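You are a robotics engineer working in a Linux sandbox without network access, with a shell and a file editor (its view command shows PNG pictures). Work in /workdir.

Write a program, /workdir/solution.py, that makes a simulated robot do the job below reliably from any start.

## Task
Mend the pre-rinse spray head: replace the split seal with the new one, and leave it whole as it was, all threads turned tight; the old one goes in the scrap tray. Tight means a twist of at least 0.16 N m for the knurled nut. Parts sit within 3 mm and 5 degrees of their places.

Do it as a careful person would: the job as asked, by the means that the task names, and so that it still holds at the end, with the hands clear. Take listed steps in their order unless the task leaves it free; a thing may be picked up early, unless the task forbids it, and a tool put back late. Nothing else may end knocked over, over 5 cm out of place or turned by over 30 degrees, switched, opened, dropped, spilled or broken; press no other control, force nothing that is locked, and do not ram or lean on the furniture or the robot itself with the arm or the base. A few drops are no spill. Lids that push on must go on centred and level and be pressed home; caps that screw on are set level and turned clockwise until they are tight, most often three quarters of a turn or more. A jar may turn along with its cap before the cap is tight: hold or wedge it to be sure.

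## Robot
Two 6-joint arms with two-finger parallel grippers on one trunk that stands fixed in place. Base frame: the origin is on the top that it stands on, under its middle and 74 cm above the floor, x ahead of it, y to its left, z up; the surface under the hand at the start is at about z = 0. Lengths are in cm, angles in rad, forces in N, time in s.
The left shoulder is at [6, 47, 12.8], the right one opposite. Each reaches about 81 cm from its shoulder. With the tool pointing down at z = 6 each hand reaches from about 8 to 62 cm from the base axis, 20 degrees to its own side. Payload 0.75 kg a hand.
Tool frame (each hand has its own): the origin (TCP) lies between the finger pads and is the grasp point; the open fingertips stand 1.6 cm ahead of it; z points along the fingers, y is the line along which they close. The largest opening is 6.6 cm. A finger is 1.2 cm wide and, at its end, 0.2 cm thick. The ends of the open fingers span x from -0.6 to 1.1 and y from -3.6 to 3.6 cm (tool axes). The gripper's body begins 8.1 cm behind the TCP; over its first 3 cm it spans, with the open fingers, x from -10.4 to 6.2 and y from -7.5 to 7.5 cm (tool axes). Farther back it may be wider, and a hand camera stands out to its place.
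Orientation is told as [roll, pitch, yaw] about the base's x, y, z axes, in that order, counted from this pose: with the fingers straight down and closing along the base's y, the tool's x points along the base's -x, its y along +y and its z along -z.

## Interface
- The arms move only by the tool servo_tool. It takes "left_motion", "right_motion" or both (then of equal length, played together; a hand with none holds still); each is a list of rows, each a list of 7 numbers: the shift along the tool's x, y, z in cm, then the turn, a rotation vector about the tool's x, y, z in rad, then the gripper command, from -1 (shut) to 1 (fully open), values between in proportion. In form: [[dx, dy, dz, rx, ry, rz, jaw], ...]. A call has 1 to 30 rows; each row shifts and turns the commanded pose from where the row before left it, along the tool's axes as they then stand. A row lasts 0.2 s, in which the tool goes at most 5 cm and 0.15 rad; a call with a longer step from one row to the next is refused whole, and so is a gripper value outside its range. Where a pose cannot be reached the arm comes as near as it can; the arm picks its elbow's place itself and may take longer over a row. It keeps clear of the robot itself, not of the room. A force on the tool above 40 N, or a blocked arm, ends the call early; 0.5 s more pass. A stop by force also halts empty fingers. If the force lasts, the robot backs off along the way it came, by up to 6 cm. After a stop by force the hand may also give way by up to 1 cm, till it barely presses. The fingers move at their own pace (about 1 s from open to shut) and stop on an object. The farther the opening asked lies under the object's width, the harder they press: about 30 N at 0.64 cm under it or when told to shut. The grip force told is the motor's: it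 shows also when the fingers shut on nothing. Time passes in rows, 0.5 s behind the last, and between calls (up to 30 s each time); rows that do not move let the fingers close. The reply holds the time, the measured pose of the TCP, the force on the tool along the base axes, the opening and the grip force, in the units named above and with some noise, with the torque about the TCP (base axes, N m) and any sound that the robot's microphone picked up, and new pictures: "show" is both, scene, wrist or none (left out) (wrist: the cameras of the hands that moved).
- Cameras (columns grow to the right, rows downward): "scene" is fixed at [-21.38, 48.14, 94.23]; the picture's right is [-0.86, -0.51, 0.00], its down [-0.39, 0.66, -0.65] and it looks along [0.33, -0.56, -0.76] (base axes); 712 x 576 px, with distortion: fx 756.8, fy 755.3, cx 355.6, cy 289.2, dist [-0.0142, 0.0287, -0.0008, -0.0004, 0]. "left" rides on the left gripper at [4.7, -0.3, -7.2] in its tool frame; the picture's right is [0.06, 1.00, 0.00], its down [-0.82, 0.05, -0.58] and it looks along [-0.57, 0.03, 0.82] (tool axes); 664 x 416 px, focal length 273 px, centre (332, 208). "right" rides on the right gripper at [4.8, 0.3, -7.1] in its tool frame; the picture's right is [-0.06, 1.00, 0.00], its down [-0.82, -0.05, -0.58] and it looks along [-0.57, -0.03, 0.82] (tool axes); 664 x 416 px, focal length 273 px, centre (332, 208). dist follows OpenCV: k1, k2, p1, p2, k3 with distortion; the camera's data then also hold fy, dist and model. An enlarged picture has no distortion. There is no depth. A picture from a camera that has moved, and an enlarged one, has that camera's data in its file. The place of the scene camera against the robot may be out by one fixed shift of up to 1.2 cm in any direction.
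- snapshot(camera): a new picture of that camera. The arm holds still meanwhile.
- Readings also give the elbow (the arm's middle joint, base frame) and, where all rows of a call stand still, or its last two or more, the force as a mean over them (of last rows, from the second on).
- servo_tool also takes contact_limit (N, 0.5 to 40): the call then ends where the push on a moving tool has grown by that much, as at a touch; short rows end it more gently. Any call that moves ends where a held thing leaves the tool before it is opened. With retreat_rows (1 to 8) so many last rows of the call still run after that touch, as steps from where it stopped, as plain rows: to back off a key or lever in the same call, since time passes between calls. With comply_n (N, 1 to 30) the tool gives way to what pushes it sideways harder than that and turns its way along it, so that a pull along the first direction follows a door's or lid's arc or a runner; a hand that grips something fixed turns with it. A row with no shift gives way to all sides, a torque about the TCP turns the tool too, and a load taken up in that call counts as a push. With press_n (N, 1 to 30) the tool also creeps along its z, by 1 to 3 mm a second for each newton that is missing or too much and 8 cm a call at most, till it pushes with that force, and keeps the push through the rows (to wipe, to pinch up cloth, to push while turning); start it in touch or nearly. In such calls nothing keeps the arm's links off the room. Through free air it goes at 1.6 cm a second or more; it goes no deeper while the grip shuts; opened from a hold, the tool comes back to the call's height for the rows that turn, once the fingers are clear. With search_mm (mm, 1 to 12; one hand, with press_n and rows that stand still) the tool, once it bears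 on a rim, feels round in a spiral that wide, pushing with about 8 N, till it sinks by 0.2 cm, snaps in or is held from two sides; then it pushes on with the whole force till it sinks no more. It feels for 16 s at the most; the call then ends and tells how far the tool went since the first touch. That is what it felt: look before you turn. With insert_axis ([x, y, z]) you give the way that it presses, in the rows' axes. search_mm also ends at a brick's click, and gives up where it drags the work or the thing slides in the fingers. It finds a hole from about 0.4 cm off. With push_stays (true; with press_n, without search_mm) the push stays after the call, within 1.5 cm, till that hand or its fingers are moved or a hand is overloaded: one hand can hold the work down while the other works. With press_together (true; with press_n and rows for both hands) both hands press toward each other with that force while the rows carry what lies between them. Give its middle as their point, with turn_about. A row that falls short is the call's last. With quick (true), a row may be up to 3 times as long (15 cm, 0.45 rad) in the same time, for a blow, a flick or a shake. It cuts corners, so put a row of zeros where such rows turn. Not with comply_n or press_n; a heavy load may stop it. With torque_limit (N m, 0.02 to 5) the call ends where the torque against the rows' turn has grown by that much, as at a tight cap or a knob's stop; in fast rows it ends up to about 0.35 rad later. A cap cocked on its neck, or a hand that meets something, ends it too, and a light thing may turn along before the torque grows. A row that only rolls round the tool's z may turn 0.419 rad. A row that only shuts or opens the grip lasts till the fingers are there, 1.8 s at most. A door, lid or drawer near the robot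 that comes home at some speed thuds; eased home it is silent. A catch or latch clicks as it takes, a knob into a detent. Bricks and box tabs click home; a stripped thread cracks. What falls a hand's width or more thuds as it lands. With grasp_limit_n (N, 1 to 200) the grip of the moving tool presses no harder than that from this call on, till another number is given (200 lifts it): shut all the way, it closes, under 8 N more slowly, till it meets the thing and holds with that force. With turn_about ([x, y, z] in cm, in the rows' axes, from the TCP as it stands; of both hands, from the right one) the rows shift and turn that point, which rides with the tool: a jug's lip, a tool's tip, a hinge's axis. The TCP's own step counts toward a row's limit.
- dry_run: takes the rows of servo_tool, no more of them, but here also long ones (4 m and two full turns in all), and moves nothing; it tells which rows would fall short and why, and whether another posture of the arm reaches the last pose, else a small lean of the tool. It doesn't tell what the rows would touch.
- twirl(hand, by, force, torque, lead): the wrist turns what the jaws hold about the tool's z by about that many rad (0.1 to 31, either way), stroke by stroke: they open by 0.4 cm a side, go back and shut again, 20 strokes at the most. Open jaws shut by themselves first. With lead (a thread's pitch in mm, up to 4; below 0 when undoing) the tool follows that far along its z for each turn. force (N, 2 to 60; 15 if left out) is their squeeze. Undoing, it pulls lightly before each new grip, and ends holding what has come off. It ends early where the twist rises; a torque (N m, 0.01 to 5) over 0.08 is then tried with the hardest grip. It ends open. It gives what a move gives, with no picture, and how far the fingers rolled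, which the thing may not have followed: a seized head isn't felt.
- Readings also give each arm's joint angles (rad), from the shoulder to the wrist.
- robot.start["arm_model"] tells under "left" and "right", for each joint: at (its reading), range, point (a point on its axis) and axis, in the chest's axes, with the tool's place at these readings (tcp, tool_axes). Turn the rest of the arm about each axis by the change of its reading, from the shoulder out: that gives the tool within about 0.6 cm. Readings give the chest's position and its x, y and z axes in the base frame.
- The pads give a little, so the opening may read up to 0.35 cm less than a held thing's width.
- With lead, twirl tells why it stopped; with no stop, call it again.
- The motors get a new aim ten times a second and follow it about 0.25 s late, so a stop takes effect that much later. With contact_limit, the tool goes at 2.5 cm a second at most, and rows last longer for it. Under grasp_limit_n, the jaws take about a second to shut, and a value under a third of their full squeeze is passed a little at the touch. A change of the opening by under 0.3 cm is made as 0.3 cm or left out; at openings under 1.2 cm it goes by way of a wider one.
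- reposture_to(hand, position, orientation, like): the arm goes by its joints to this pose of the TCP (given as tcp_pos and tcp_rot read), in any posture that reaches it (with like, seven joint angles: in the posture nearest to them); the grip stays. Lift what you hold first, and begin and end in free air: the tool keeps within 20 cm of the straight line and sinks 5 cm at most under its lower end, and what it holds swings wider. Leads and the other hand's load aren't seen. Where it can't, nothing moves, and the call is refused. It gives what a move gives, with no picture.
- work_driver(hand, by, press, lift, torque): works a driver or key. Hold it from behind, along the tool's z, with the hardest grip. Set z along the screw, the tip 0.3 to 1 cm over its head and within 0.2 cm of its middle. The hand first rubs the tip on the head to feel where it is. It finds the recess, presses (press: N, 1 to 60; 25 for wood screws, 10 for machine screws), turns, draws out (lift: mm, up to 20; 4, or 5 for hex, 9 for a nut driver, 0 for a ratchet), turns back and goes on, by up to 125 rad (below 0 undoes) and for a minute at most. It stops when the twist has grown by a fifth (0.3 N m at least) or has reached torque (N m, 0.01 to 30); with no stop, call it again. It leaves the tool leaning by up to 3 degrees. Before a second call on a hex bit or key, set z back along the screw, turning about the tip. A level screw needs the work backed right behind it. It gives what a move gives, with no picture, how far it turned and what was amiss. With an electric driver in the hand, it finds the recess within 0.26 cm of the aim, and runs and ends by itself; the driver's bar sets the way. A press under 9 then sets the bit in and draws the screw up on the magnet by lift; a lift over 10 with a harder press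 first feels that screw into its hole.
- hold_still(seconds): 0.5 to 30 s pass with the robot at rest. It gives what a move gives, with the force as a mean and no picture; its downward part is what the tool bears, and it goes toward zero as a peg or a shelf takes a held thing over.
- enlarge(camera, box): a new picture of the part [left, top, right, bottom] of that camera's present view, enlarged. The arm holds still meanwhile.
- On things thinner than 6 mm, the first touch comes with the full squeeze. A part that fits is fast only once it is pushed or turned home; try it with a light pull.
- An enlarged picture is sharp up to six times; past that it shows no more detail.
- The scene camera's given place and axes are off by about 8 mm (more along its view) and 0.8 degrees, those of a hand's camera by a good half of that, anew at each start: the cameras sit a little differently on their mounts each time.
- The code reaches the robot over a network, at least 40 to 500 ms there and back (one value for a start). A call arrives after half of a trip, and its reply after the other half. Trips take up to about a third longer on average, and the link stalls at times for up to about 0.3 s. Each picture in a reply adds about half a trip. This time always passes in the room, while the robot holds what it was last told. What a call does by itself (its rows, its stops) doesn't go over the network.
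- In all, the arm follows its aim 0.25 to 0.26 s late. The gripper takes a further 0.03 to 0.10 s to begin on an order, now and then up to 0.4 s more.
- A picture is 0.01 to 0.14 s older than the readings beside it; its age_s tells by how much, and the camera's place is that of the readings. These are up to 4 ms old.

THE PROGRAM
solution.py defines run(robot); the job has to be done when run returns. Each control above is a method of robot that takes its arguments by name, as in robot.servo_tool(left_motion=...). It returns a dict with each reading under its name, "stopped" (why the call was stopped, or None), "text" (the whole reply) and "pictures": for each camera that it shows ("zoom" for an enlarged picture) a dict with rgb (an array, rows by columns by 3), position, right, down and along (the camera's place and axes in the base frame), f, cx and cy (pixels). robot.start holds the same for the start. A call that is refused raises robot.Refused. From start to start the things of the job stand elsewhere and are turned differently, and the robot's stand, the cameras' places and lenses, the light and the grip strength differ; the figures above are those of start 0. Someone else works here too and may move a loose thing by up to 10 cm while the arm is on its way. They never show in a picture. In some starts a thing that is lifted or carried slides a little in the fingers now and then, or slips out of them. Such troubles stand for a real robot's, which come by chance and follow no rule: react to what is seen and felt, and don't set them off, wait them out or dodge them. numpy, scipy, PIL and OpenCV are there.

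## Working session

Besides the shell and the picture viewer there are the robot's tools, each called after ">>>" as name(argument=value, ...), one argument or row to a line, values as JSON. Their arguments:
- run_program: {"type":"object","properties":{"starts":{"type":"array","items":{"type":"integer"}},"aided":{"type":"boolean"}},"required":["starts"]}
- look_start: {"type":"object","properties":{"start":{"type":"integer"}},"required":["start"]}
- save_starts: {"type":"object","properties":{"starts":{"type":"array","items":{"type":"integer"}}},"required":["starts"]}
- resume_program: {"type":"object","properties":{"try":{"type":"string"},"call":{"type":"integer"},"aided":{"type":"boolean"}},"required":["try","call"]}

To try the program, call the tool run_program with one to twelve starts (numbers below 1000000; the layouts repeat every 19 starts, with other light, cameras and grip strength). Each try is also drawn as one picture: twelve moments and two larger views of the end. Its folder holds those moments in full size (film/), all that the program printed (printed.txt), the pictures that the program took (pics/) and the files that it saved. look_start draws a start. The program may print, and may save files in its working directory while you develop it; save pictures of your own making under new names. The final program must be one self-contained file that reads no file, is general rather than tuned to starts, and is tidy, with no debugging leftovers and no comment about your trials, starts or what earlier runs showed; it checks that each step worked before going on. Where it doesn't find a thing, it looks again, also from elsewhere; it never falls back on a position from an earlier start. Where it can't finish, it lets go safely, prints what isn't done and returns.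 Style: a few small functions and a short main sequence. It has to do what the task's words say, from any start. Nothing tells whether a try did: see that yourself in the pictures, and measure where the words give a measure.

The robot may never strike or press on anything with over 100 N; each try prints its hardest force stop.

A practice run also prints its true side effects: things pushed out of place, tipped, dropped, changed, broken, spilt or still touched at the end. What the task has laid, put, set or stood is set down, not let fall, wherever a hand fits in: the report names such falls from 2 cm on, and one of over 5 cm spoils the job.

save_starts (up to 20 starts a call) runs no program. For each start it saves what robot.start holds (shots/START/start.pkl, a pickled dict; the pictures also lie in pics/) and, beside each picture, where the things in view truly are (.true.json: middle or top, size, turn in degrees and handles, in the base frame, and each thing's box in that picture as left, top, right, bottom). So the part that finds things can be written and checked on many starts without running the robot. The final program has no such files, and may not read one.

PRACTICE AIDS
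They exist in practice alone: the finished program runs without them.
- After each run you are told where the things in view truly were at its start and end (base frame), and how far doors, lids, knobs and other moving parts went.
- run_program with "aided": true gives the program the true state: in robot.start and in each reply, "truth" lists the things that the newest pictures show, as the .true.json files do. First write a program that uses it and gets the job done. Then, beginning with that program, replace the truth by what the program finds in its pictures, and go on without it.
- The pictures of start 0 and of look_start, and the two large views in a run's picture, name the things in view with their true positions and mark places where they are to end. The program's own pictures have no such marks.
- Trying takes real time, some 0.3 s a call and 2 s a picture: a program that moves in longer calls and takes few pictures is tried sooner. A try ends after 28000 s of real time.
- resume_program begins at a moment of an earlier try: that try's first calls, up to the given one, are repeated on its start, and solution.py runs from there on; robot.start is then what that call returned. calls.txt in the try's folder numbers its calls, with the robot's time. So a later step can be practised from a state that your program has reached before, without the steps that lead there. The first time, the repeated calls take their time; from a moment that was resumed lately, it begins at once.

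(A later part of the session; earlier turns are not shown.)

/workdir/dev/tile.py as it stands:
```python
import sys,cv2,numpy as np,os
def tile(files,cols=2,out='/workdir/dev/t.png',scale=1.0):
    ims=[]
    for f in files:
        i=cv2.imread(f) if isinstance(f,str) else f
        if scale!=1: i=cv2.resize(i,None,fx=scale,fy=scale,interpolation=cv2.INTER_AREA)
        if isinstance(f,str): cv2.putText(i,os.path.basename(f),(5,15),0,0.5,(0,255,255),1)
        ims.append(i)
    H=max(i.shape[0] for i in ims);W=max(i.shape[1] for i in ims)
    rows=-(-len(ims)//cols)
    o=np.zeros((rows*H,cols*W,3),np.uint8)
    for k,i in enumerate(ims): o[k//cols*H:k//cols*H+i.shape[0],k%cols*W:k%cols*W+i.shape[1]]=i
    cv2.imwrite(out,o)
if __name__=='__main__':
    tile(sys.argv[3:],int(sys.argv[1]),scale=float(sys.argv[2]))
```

>>> run_program(
  starts=[300001,300002,300003,300004,300005,300006,300007,300008,300009,300010,300011,300012],
  aided=false,
)

```text
start 300001: the program ran to its end; ended at 944 s after 725 calls; force stops 0; side effects: none; picture: runs/098_start300001/film.png
truly, at the start (base frame, cm): new seal middle [15.8, -15.7, 0.5], turned -110.0 degrees; spray face middle [22.5, -13.0, 8.4], turned -90.0 degrees; bumper ring middle [22.5, -13.0, 7.7], turned -90.0 degrees; knurled nut middle [22.5, -13.0, 9.9], turned -90.0 degrees; spray scrap top [16.1, 6.0, 0.4], turned -91.0 degrees; tap spares box middle [61.5, -59.0, 5.0], turned -95.0 degrees
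truly, at the end (base frame, cm): spray face middle [22.5, -13.0, 8.4], turned -91.0 degrees; bumper ring middle [22.5, -13.0, 7.7], turned -87.0 degrees; knurled nut middle [22.5, -13.0, 9.9], turned 68.0 degrees; split seal middle [16.0, 6.2, 0.9], turned -72.0 degrees; spray scrap top [16.1, 6.0, 0.4], turned -91.0 degrees; tap spares box middle [61.5, -59.0, 5.0], turned -95.0 degrees
The spray head is mended.

start 300002: the program ran to its end; ended at 928 s after 713 calls; force stops 0; side effects: none; picture: runs/098_start300002/film.png
truly, at the start (base frame, cm): new seal middle [23.6, -19.6, 0.5], turned -61.0 degrees; spray face middle [12.5, -3.0, 8.4], turned -90.0 degrees; bumper ring middle [12.5, -3.0, 7.7], turned -90.0 degrees; knurled nut middle [12.5, -3.0, 9.9], turned -90.0 degrees; spray scrap top [7.9, 26.0, 0.4], turned -105.0 degrees; leaflet middle [51.1, -8.9, 13.3], turned -92.0 degrees; scrap tray middle [7.9, 26.0, 1.3], turned -105.0 degrees
truly, at the end (base frame, cm): spray face middle [12.6, -3.1, 8.4], turned -94.0 degrees; bumper ring middle [12.5, -3.0, 7.7], turned -90.0 degrees; knurled nut middle [12.5, -3.0, 9.9], turned 77.0 degrees; split seal middle [7.8, 26.0, 0.9], turned -88.0 degrees; spray scrap top [7.9, 26.0, 0.4], turned -105.0 degrees; tap spares box middle [51.5, -49.0, 5.0], turned -95.0 degrees; scrap tray middle [7.9, 26.0, 1.3], turned -105.0 degrees
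The spray head is mended.

start 300003: the program ran to its end; ended at 896 s after 736 calls; force stops 0; side effects: none; picture: runs/098_start300003/film.png
truly, at the start (base frame, cm): new seal middle [20.1, -10.7, 0.5], turned -40.0 degrees; spray face middle [27.5, -13.0, 8.4], turned -90.0 degrees; bumper ring middle [27.5, -13.0, 7.7], turned -90.0 degrees; knurled nut middle [27.5, -13.0, 9.9], turned -90.0 degrees; spray scrap top [24.1, 15.1, 0.4], turned -77.0 degrees; scrap tray middle [24.1, 15.1, 1.3], turned -77.0 degrees; leaflet middle [60.9, -7.3, 13.3], turned -96.0 degrees
truly, at the end (base frame, cm): spray face middle [27.5, -13.0, 8.4], turned -91.0 degrees; bumper ring middle [27.5, -13.0, 7.7], turned -89.0 degrees; knurled nut middle [27.5, -13.0, 9.9], turned 98.0 degrees; split seal middle [24.0, 15.2, 0.9], turned -79.0 degrees; spray scrap top [24.1, 15.1, 0.4], turned -77.0 degrees; scrap tray middle [24.1, 15.1, 1.3], turned -77.0 degrees
The spray head is mended.

start 300004: the program ran to its end; ended at 975 s after 766 calls; force stops 0; side effects: none; picture: runs/098_start300004/film.png
truly, at the start (base frame, cm): new seal middle [13.5, -11.2, 0.5], turned -158.0 degrees; spray face middle [32.5, -8.0, 8.4], turned -90.0 degrees; bumper ring middle [32.5, -8.0, 7.7], turned -90.0 degrees; knurled nut middle [32.5, -8.0, 9.9], turned -90.0 degrees; spray scrap top [22.9, 5.4, 0.4], turned -120.0 degrees; scrap tray middle [22.9, 5.4, 1.3], turned -120.0 degrees; leaflet middle [59.5, -14.4, 13.3], turned -107.0 degrees
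truly, at the end (base frame, cm): spray face middle [32.5, -8.1, 8.4], turned -96.0 degrees; bumper ring middle [32.5, -8.0, 7.7], turned -89.0 degrees; knurled nut middle [32.5, -8.0, 9.9], turned 99.0 degrees; split seal middle [22.7, 5.4, 0.9], turned -102.0 degrees; spray scrap top [22.9, 5.4, 0.4], turned -120.0 degrees
The spray head is mended.

start 300005: the program ran to its end; ended at 960 s after 692 calls; force stops 0; side effects: none; picture: runs/098_start300005/film.png
truly, at the start (base frame, cm): new seal middle [12.6, -9.2, 0.5], turned 152.0 degrees; spray face middle [22.5, 2.0, 8.4], turned -90.0 degrees; bumper ring middle [22.5, 2.0, 7.7], turned -90.0 degrees; knurled nut middle [22.5, 2.0, 9.9], turned -90.0 degrees; spray scrap top [19.7, 31.0, 0.4], turned -116.0 degrees; scrap tray middle [19.7, 31.0, 1.3], turned -116.0 degrees; tap spares box middle [61.5, -44.0, 5.0], turned -95.0 degrees; leaflet middle [56.7, 3.6, 13.3], turned -87.0 degrees
truly, at the end (base frame, cm): spray face middle [22.5, 2.0, 8.4], turned -100.0 degrees; bumper ring middle [22.5, 2.0, 7.7], turned -93.0 degrees; knurled nut middle [22.5, 2.0, 9.9], turned 99.0 degrees; split seal middle [19.4, 31.0, 0.9], turned -97.0 degrees; spray scrap top [19.7, 31.0, 0.4], turned -116.0 degrees; scrap tray middle [19.7, 31.0, 1.3], turned -116.0 degrees; tap spares box middle [61.5, -44.0, 5.0], turned -95.0 degrees
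The spray head is mended.

start 300006: the program ran to its end; ended at 1079 s after 742 calls; force stops 0; side effects: none; picture: runs/098_start300006/film.png
truly, at the start (base frame, cm): new seal middle [12.0, -19.2, 0.5], turned -101.0 degrees; spray face middle [17.5, -8.0, 8.4], turned -90.0 degrees; bumper ring middle [17.5, -8.0, 7.7], turned -90.0 degrees; knurled nut middle [17.5, -8.0, 9.9], turned -90.0 degrees; spray scrap top [24.5, 8.8, 0.4], turned -62.0 degrees; scrap tray middle [24.5, 8.8, 1.3], turned -62.0 degrees; leaflet middle [52.5, -15.8, 13.3], turned -105.0 degrees; tap spares box middle [56.5, -54.0, 5.0], turned -95.0 degrees
truly, at the end (base frame, cm): spray face middle [17.5, -8.0, 8.4], turned -93.0 degrees; bumper ring middle [17.5, -8.0, 7.7], turned -89.0 degrees; knurled nut middle [17.5, -8.0, 9.9], turned 120.0 degrees; split seal middle [24.4, 8.9, 0.9], turned -76.0 degrees; spray scrap top [24.5, 8.8, 0.4], turned -62.0 degrees; tap spares box middle [56.5, -54.0, 5.0], turned -95.0 degrees
The spray head is mended.

start 300007: the program ran to its end; ended at 971 s after 746 calls; force stops 0; side effects: none; picture: runs/098_start300007/film.png
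truly, at the start (base frame, cm): new seal middle [33.6, 8.1, 0.5], turned 70.0 degrees; spray face middle [22.5, 2.0, 8.4], turned -90.0 degrees; bumper ring middle [22.5, 2.0, 7.7], turned -90.0 degrees; knurled nut middle [22.5, 2.0, 9.9], turned -90.0 degrees; spray scrap top [10.4, 15.5, 0.4], turned -88.0 degrees; leaflet middle [59.7, 12.5, 13.3], turned -97.0 degrees; scrap tray middle [10.4, 15.5, 1.3], turned -88.0 degrees
truly, at the end (base frame, cm): spray face middle [22.5, 2.1, 8.4], turned -95.0 degrees; bumper ring middle [22.5, 2.0, 7.7], turned -91.0 degrees; knurled nut middle [22.5, 2.0, 9.9], turned 84.0 degrees; split seal middle [10.2, 15.8, 0.9], turned -101.0 degrees; spray scrap top [10.4, 15.5, 0.4], turned -88.0 degrees; tap spares box middle [61.5, -44.0, 5.0], turned -95.0 degrees
The spray head is mended.

start 300008: the program ran to its end; ended at 913 s after 737 calls; force stops 0; side effects: none; picture: runs/098_start300008/film.png
truly, at the start (base frame, cm): new seal middle [7.6, -13.5, 0.5], turned 163.0 degrees; spray face middle [12.5, 7.0, 8.4], turned -90.0 degrees; bumper ring middle [12.5, 7.0, 7.7], turned -90.0 degrees; knurled nut middle [12.5, 7.0, 9.9], turned -90.0 degrees; leaflet middle [44.4, 13.4, 13.3], turned -104.0 degrees; scrap tray middle [11.9, 25.7, 1.3], turned -106.0 degrees; tap spares box middle [51.5, -39.0, 5.0], turned -95.0 degrees
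truly, at the end (base frame, cm): spray face middle [12.6, 7.0, 8.4], turned -93.0 degrees; bumper ring middle [12.5, 7.0, 7.7], turned -89.0 degrees; knurled nut middle [12.5, 7.0, 9.9], turned 96.0 degrees; split seal middle [11.8, 25.8, 0.9], turned -76.0 degrees; spray scrap top [11.9, 25.7, 0.4], turned -106.0 degrees; tap spares box middle [51.5, -39.0, 5.0], turned -95.0 degrees; scrap tray middle [11.9, 25.7, 1.3], turned -106.0 degrees; leaflet middle [44.4, 13.4, 13.3], turned -104.0 degrees
The spray head is mended.

start 300009: the program ran to its end; ended at 992 s after 727 calls; force stops 0; side effects: none; picture: runs/098_start300009/film.png
truly, at the start (base frame, cm): new seal middle [16.0, -20.8, 0.5], turned 78.0 degrees; spray face middle [22.5, -13.0, 8.4], turned -90.0 degrees; bumper ring middle [22.5, -13.0, 7.7], turned -90.0 degrees; knurled nut middle [22.5, -13.0, 9.9], turned -90.0 degrees; spray scrap top [20.6, 10.9, 0.4], turned -56.0 degrees; tap spares box middle [61.5, -59.0, 5.0], turned -95.0 degrees; leaflet middle [62.2, -6.6, 13.3], turned -89.0 degrees
truly, at the end (base frame, cm): spray face middle [22.5, -13.1, 8.4], turned -93.0 degrees; bumper ring middle [22.5, -13.0, 7.7], turned -90.0 degrees; knurled nut middle [22.5, -13.0, 9.9], turned 105.0 degrees; split seal middle [20.6, 11.0, 0.9], turned -16.0 degrees; spray scrap top [20.6, 10.9, 0.4], turned -56.0 degrees; tap spares box middle [61.5, -59.0, 5.0], turned -95.0 degrees
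The spray head is mended.

start 300010: the program ran to its end; ended at 1232 s after 774 calls; force stops 0; side effects: none; picture: runs/098_start300010/film.png
truly, at the start (base frame, cm): new seal middle [6.5, -14.9, 0.5], turned -117.0 degrees; spray face middle [17.5, -8.0, 8.4], turned -90.0 degrees; bumper ring middle [17.5, -8.0, 7.7], turned -90.0 degrees; knurled nut middle [17.5, -8.0, 9.9], turned -90.0 degrees; spray scrap top [15.1, 6.8, 0.4], turned -110.0 degrees; scrap tray middle [15.1, 6.8, 1.3], turned -110.0 degrees; leaflet middle [53.6, -8.1, 13.3], turned -86.0 degrees
truly, at the end (base frame, cm): spray face middle [17.4, -8.0, 8.4], turned -95.0 degrees; bumper ring middle [17.5, -8.0, 7.7], turned -91.0 degrees; knurled nut middle [17.5, -8.0, 9.9], turned 93.0 degrees; split seal middle [14.9, 7.1, 0.9], turned -19.0 degrees; spray scrap top [15.1, 6.8, 0.4], turned -110.0 degrees; tap spares box middle [56.5, -54.0, 5.0], turned -95.0 degrees
The spray head is mended.

start 300011: the program ran to its end; ended at 1005 s after 678 calls; force stops 0; side effects: none; picture: runs/098_start300011/film.png
truly, at the start (base frame, cm): new seal middle [10.2, -14.7, 0.5], turned 115.0 degrees; spray face middle [12.5, 7.0, 8.4], turned -90.0 degrees; bumper ring middle [12.5, 7.0, 7.7], turned -90.0 degrees; knurled nut middle [12.5, 7.0, 9.9], turned -90.0 degrees; spray scrap top [3.6, 24.9, 0.4], turned -74.0 degrees; tap spares box middle [51.5, -39.0, 5.0], turned -95.0 degrees; leaflet middle [45.2, 11.0, 13.3], turned -106.0 degrees; scrap tray middle [3.6, 24.9, 1.3], turned -74.0 degrees
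truly, at the end (base frame, cm): spray face middle [12.5, 7.1, 8.4], turned -107.0 degrees; bumper ring middle [12.5, 7.0, 7.7], turned -93.0 degrees; knurled nut middle [12.5, 7.0, 9.9], turned 97.0 degrees; split seal middle [3.5, 25.0, 0.9], turned -91.0 degrees; spray scrap top [3.6, 24.9, 0.4], turned -74.0 degrees; tap spares box middle [51.5, -39.0, 5.0], turned -95.0 degrees; scrap tray middle [3.6, 24.9, 1.3], turned -74.0 degrees; leaflet middle [45.2, 11.0, 13.3], turned -106.0 degrees
The spray head is mended.

start 300012: the program ran to its end; ended at 860 s after 705 calls; force stops 0; side effects: none; picture: runs/098_start300012/film.png
truly, at the start (base frame, cm): new seal middle [14.7, -24.7, 0.5], turned 139.0 degrees; spray face middle [12.5, -8.0, 8.4], turned -90.0 degrees; bumper ring middle [12.5, -8.0, 7.7], turned -90.0 degrees; knurled nut middle [12.5, -8.0, 9.9], turned -90.0 degrees; spray scrap top [16.7, 8.6, 0.4], turned -112.0 degrees; tap spares box middle [51.5, -54.0, 5.0], turned -95.0 degrees
truly, at the end (base frame, cm): spray face middle [12.5, -8.0, 8.4], turned -92.0 degrees; bumper ring middle [12.5, -8.0, 7.7], turned -92.0 degrees; knurled nut middle [12.5, -8.0, 9.9], turned 14.0 degrees; split seal middle [16.6, 8.6, 0.9], turned 74.0 degrees; spray scrap top [16.7, 8.6, 0.4], turned -112.0 degrees; tap spares box middle [51.5, -54.0, 5.0], turned -95.0 degrees
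Again, since the knurled nut is no longer under the hand.
The spray head is mended.
```

>>> run_program(
  starts=[300013,300014,300015,300016,300017,300018,300019,300020,300021,300022,300023,300024],
  aided=false,
)

```text
start 300013: the program ran to its end; ended at 1085 s after 706 calls; force stops 0; side effects: none; picture: runs/099_start300013/film.png
truly, at the start (base frame, cm): new seal middle [25.4, -6.5, 0.5], turned 41.0 degrees; spray face middle [17.5, -3.0, 8.4], turned -90.0 degrees; bumper ring middle [17.5, -3.0, 7.7], turned -90.0 degrees; knurled nut middle [17.5, -3.0, 9.9], turned -90.0 degrees; spray scrap top [13.7, 11.6, 0.4], turned -74.0 degrees; leaflet middle [46.2, -8.4, 13.3], turned -75.0 degrees; scrap tray middle [13.7, 11.6, 1.3], turned -74.0 degrees
truly, at the end (base frame, cm): spray face middle [17.5, -3.1, 8.4], turned -94.0 degrees; bumper ring middle [17.5, -3.0, 7.7], turned -91.0 degrees; knurled nut middle [17.5, -3.0, 9.9], turned 98.0 degrees; split seal middle [13.7, 11.7, 0.9], turned -103.0 degrees; spray scrap top [13.7, 11.6, 0.4], turned -74.0 degrees; tap spares box middle [56.5, -49.0, 5.0], turned -95.0 degrees
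The spray head is mended.

start 300014: the program ran to its end; ended at 980 s after 715 calls; force stops 0; side effects: none; picture: runs/099_start300014/film.png
truly, at the start (base frame, cm): new seal middle [30.7, -15.0, 0.5], turned 177.0 degrees; spray face middle [22.5, 7.0, 8.4], turned -90.0 degrees; bumper ring middle [22.5, 7.0, 7.7], turned -90.0 degrees; knurled nut middle [22.5, 7.0, 9.9], turned -90.0 degrees; spray scrap top [27.4, 20.9, 0.4], turned -109.0 degrees; leaflet middle [55.2, -4.4, 13.3], turned -99.0 degrees; scrap tray middle [27.4, 20.9, 1.3], turned -109.0 degrees
truly, at the end (base frame, cm): spray face middle [22.5, 7.0, 8.4], turned -91.0 degrees; bumper ring middle [22.5, 7.0, 7.7], turned -91.0 degrees; knurled nut middle [22.5, 7.0, 9.9], turned 115.0 degrees; split seal middle [27.1, 21.0, 0.9], turned -101.0 degrees; spray scrap top [27.4, 20.9, 0.4], turned -109.0 degrees; scrap tray middle [27.4, 20.9, 1.3], turned -109.0 degrees; tap spares box middle [61.5, -39.0, 5.0], turned -95.0 degrees
The spray head is mended.

start 300015: the program ran to its end; ended at 1140 s after 732 calls; force stops 0; side effects: none; picture: runs/099_start300015/film.png
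truly, at the start (base frame, cm): new seal middle [11.9, -28.9, 0.5], turned 62.0 degrees; spray face middle [12.5, -8.0, 8.4], turned -90.0 degrees; bumper ring middle [12.5, -8.0, 7.7], turned -90.0 degrees; knurled nut middle [12.5, -8.0, 9.9], turned -90.0 degrees; spray scrap top [15.2, 8.3, 0.4], turned -104.0 degrees; tap spares box middle [51.5, -54.0, 5.0], turned -95.0 degrees; leaflet middle [47.4, -4.0, 13.3], turned -106.0 degrees
truly, at the end (base frame, cm): spray face middle [12.5, -7.9, 8.4], turned -90.0 degrees; bumper ring middle [12.5, -8.0, 7.7], turned -105.0 degrees; knurled nut middle [12.5, -8.0, 9.9], turned 62.0 degrees; split seal middle [15.1, 8.5, 0.9], turned -104.0 degrees; spray scrap top [15.2, 8.3, 0.4], turned -104.0 degrees; tap spares box middle [51.5, -54.0, 5.0], turned -95.0 degrees
The spray head is mended.

start 300016: the program ran to its end; ended at 986 s after 784 calls; force stops 0; side effects: none; picture: runs/099_start300016/film.png
truly, at the start (base frame, cm): new seal middle [5.5, -11.7, 0.5], turned 90.0 degrees; spray face middle [12.5, 2.0, 8.4], turned -90.0 degrees; bumper ring middle [12.5, 2.0, 7.7], turned -90.0 degrees; knurled nut middle [12.5, 2.0, 9.9], turned -90.0 degrees; spray scrap top [6.4, 22.8, 0.4], turned -96.0 degrees; leaflet middle [44.4, -4.4, 13.3], turned -80.0 degrees; scrap tray middle [6.4, 22.8, 1.3], turned -96.0 degrees
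truly, at the end (base frame, cm): spray face middle [12.6, 1.9, 8.4], turned -94.0 degrees; bumper ring middle [12.5, 2.0, 7.7], turned -104.0 degrees; knurled nut middle [12.5, 2.0, 9.9], turned 96.0 degrees; split seal middle [6.5, 22.7, 0.9], turned -91.0 degrees; spray scrap top [6.4, 22.8, 0.4], turned -96.0 degrees; tap spares box middle [51.5, -44.0, 5.0], turned -95.0 degrees; scrap tray middle [6.4, 22.8, 1.3], turned -96.0 degrees
The spray head is mended.

start 300017: the program ran to its end; ended at 1095 s after 762 calls; force stops 0; side effects: none; picture: runs/099_start300017/film.png
truly, at the start (base frame, cm): new seal middle [10.6, -21.4, 0.5], turned -161.0 degrees; spray face middle [22.5, 2.0, 8.4], turned -90.0 degrees; bumper ring middle [22.5, 2.0, 7.7], turned -90.0 degrees; knurled nut middle [22.5, 2.0, 9.9], turned -90.0 degrees; spray scrap top [14.6, 22.5, 0.4], turned -87.0 degrees; scrap tray middle [14.6, 22.5, 1.3], turned -87.0 degrees; leaflet middle [57.9, -2.9, 13.3], turned -96.0 degrees
truly, at the end (base frame, cm): spray face middle [22.6, 2.0, 8.4], turned -92.0 degrees; bumper ring middle [22.5, 2.0, 7.7], turned -91.0 degrees; knurled nut middle [22.5, 2.0, 9.9], turned 97.0 degrees; split seal middle [14.6, 22.5, 0.9], turned -95.0 degrees; spray scrap top [14.6, 22.5, 0.4], turned -87.0 degrees; scrap tray middle [14.6, 22.5, 1.3], turned -87.0 degrees; tap spares box middle [61.5, -44.0, 5.0], turned -95.0 degrees
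The spray head is mended.

start 300018: the program ran to its end; ended at 859 s after 750 calls; force stops 0; side effects: none; picture: runs/099_start300018/film.png
truly, at the start (base frame, cm): new seal middle [29.5, -17.4, 0.5], turned 41.0 degrees; spray face middle [27.5, -8.0, 8.4], turned -90.0 degrees; bumper ring middle [27.5, -8.0, 7.7], turned -90.0 degrees; knurled nut middle [27.5, -8.0, 9.9], turned -90.0 degrees; spray scrap top [35.7, 22.9, 0.4], turned -97.0 degrees; scrap tray middle [35.7, 22.9, 1.3], turned -97.0 degrees; leaflet middle [66.7, 0.0, 13.3], turned -93.0 degrees
truly, at the end (base frame, cm): spray face middle [27.5, -8.1, 8.4], turned -94.0 degrees; bumper ring middle [27.5, -8.0, 7.7], turned -88.0 degrees; knurled nut middle [27.5, -8.0, 9.9], turned 74.0 degrees; split seal middle [35.4, 22.9, 0.9], turned -76.0 degrees; spray scrap top [35.7, 22.9, 0.4], turned -97.0 degrees; scrap tray middle [35.7, 22.9, 1.3], turned -97.0 degrees
Again, since the new seal is no longer under the hand.
The spray head is mended.

start 300019: the program ran to its end; ended at 1032 s after 795 calls; force stops 0; side effects: none; picture: runs/099_start300019/film.png
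truly, at the start (base frame, cm): new seal middle [30.3, -14.0, 0.5], turned 179.0 degrees; spray face middle [27.5, -3.0, 8.4], turned -90.0 degrees; bumper ring middle [27.5, -3.0, 7.7], turned -90.0 degrees; knurled nut middle [27.5, -3.0, 9.9], turned -90.0 degrees; spray scrap top [18.2, 11.6, 0.4], turned -53.0 degrees; leaflet middle [58.4, 5.7, 13.3], turned -102.0 degrees; scrap tray middle [18.2, 11.6, 1.3], turned -53.0 degrees
truly, at the end (base frame, cm): spray face middle [27.5, -3.1, 8.4], turned -88.0 degrees; bumper ring middle [27.5, -3.0, 7.7], turned -88.0 degrees; knurled nut middle [27.5, -3.0, 9.9], turned 37.0 degrees; split seal middle [18.0, 11.6, 0.9], turned -103.0 degrees; spray scrap top [18.2, 11.6, 0.4], turned -53.0 degrees; tap spares box middle [66.5, -49.0, 5.0], turned -95.0 degrees
The spray head is mended.

start 300020: the program ran to its end; ended at 884 s after 758 calls; force stops 0; side effects: none; picture: runs/099_start300020/film.png
truly, at the start (base frame, cm): new seal middle [15.8, -15.7, 0.5], turned -110.0 degrees; spray face middle [22.5, -13.0, 8.4], turned -90.0 degrees; bumper ring middle [22.5, -13.0, 7.7], turned -90.0 degrees; knurled nut middle [22.5, -13.0, 9.9], turned -90.0 degrees; spray scrap top [16.1, 6.0, 0.4], turned -91.0 degrees; leaflet middle [48.2, -1.4, 13.3], turned -72.0 degrees
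truly, at the end (base frame, cm): spray face middle [22.5, -13.0, 8.4], turned -91.0 degrees; bumper ring middle [22.5, -13.0, 7.7], turned -90.0 degrees; knurled nut middle [22.5, -13.0, 9.9], turned 70.0 degrees; split seal middle [16.0, 5.8, 0.9], turned -98.0 degrees; spray scrap top [16.1, 6.0, 0.4], turned -91.0 degrees; tap spares box middle [61.5, -59.0, 5.0], turned -95.0 degrees
The spray head is mended.

start 300021: the program ran to its end; ended at 849 s after 723 calls; force stops 0; side effects: none; picture: runs/099_start300021/film.png
truly, at the start (base frame, cm): new seal middle [23.6, -19.6, 0.5], turned -61.0 degrees; spray face middle [12.5, -3.0, 8.4], turned -90.0 degrees; bumper ring middle [12.5, -3.0, 7.7], turned -90.0 degrees; knurled nut middle [12.5, -3.0, 9.9], turned -90.0 degrees; spray scrap top [7.9, 26.0, 0.4], turned -105.0 degrees; leaflet middle [51.1, -8.9, 13.3], turned -93.0 degrees; scrap tray middle [7.9, 26.0, 1.3], turned -105.0 degrees
truly, at the end (base frame, cm): spray face middle [12.5, -3.1, 8.4], turned -92.0 degrees; bumper ring middle [12.5, -3.0, 7.7], turned -90.0 degrees; knurled nut middle [12.5, -3.0, 9.9], turned 37.0 degrees; split seal middle [7.9, 26.1, 0.9], turned -80.0 degrees; spray scrap top [7.9, 26.0, 0.4], turned -105.0 degrees; tap spares box middle [51.5, -49.0, 5.0], turned -95.0 degrees; scrap tray middle [7.9, 26.0, 1.3], turned -105.0 degrees
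The spray head is mended.

start 300022: the program ran to its end; ended at 927 s after 748 calls; force stops 0; side effects: none; picture: runs/099_start300022/film.png
truly, at the start (base frame, cm): new seal middle [20.1, -10.7, 0.5], turned -40.0 degrees; spray face middle [27.5, -13.0, 8.4], turned -90.0 degrees; bumper ring middle [27.5, -13.0, 7.7], turned -90.0 degrees; knurled nut middle [27.5, -13.0, 9.9], turned -90.0 degrees; spray scrap top [24.1, 15.1, 0.4], turned -77.0 degrees; scrap tray middle [24.1, 15.1, 1.3], turned -77.0 degrees; leaflet middle [60.9, -7.3, 13.3], turned -96.0 degrees
truly, at the end (base frame, cm): spray face middle [27.5, -13.0, 8.4], turned -94.0 degrees; bumper ring middle [27.5, -13.0, 7.7], turned -90.0 degrees; knurled nut middle [27.5, -13.0, 9.9], turned 31.0 degrees; split seal middle [24.0, 15.2, 0.9], turned -77.0 degrees; spray scrap top [24.1, 15.1, 0.4], turned -77.0 degrees; scrap tray middle [24.1, 15.1, 1.3], turned -77.0 degrees
The spray head is mended.

start 300023: the program ran to its end; ended at 984 s after 772 calls; force stops 0; side effects: none; picture: runs/099_start300023/film.png
truly, at the start (base frame, cm): new seal middle [13.5, -11.2, 0.5], turned -158.0 degrees; spray face middle [32.5, -8.0, 8.4], turned -90.0 degrees; bumper ring middle [32.5, -8.0, 7.7], turned -90.0 degrees; knurled nut middle [32.5, -8.0, 9.9], turned -90.0 degrees; spray scrap top [22.9, 5.4, 0.4], turned -120.0 degrees; scrap tray middle [22.9, 5.4, 1.3], turned -120.0 degrees; leaflet middle [59.5, -14.4, 13.3], turned -107.0 degrees
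truly, at the end (base frame, cm): spray face middle [32.4, -8.0, 8.4], turned -88.0 degrees; bumper ring middle [32.5, -8.0, 7.7], turned -89.0 degrees; knurled nut middle [32.5, -8.0, 9.9], turned 77.0 degrees; split seal middle [22.8, 5.4, 0.9], turned -45.0 degrees; spray scrap top [22.9, 5.4, 0.4], turned -120.0 degrees
The spray head is mended.

start 300024: the program ran to its end; ended at 944 s after 765 calls; force stops 0; side effects: none; picture: runs/099_start300024/film.png
truly, at the start (base frame, cm): new seal middle [12.6, -9.2, 0.5], turned 152.0 degrees; spray face middle [22.5, 2.0, 8.4], turned -90.0 degrees; bumper ring middle [22.5, 2.0, 7.7], turned -90.0 degrees; knurled nut middle [22.5, 2.0, 9.9], turned -90.0 degrees; spray scrap top [19.7, 31.0, 0.4], turned -116.0 degrees; leaflet middle [56.7, 3.6, 13.3], turned -87.0 degrees; scrap tray middle [19.7, 31.0, 1.3], turned -116.0 degrees
truly, at the end (base frame, cm): spray face middle [22.5, 2.1, 8.4], turned -93.0 degrees; bumper ring middle [22.5, 2.0, 7.7], turned -91.0 degrees; knurled nut middle [22.5, 2.0, 9.9], turned 101.0 degrees; split seal middle [19.5, 31.1, 0.9], turned -90.0 degrees; spray scrap top [19.7, 31.0, 0.4], turned -116.0 degrees; scrap tray middle [19.7, 31.0, 1.3], turned -116.0 degrees; tap spares box middle [61.5, -44.0, 5.0], turned -95.0 degrees
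The spray head is mended.
```

```bash
cd /workdir && cmp solution.py final_candidate4.py && echo same && grep -c -E 'debug|truth|pickle|open\(' solution.py; cat runs/098_*/printed.txt runs/099_*/printed.txt | sort | uniq -c; cat runs/096_*/printed.txt runs/097_*/printed.txt | grep -c slipped; python3 dev/tile.py 2 0.5 runs/099_start300018/film.png runs/099_start300024/film.png
```

```text
same
0
      1 Again, since the knurled nut is no longer under the hand.
      1 Again, since the new seal is no longer under the hand.
     24 The spray head is mended.
7
```

View /workdir/runs/099_start300018/film.png

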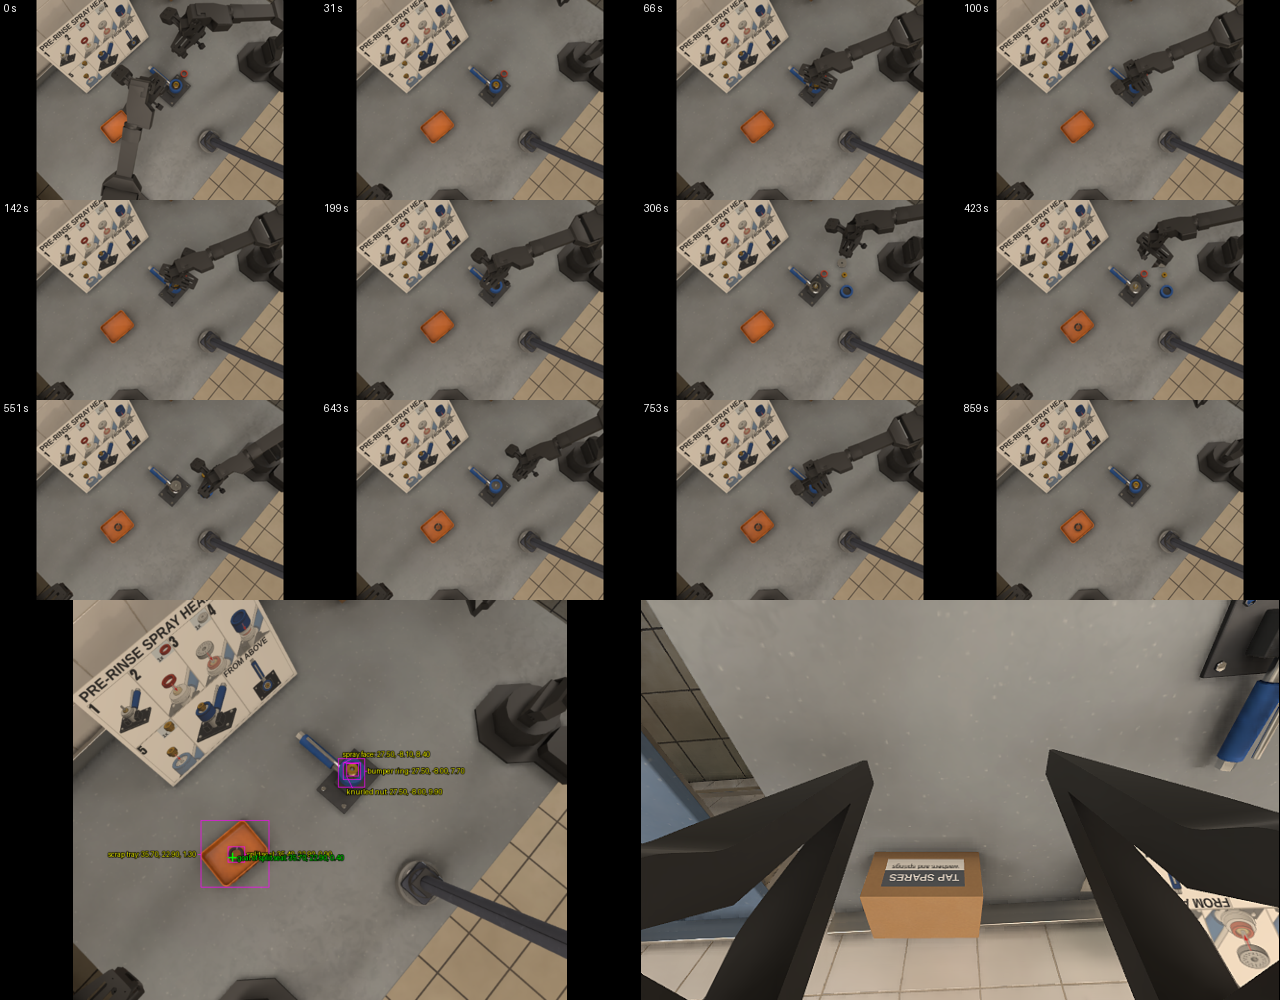

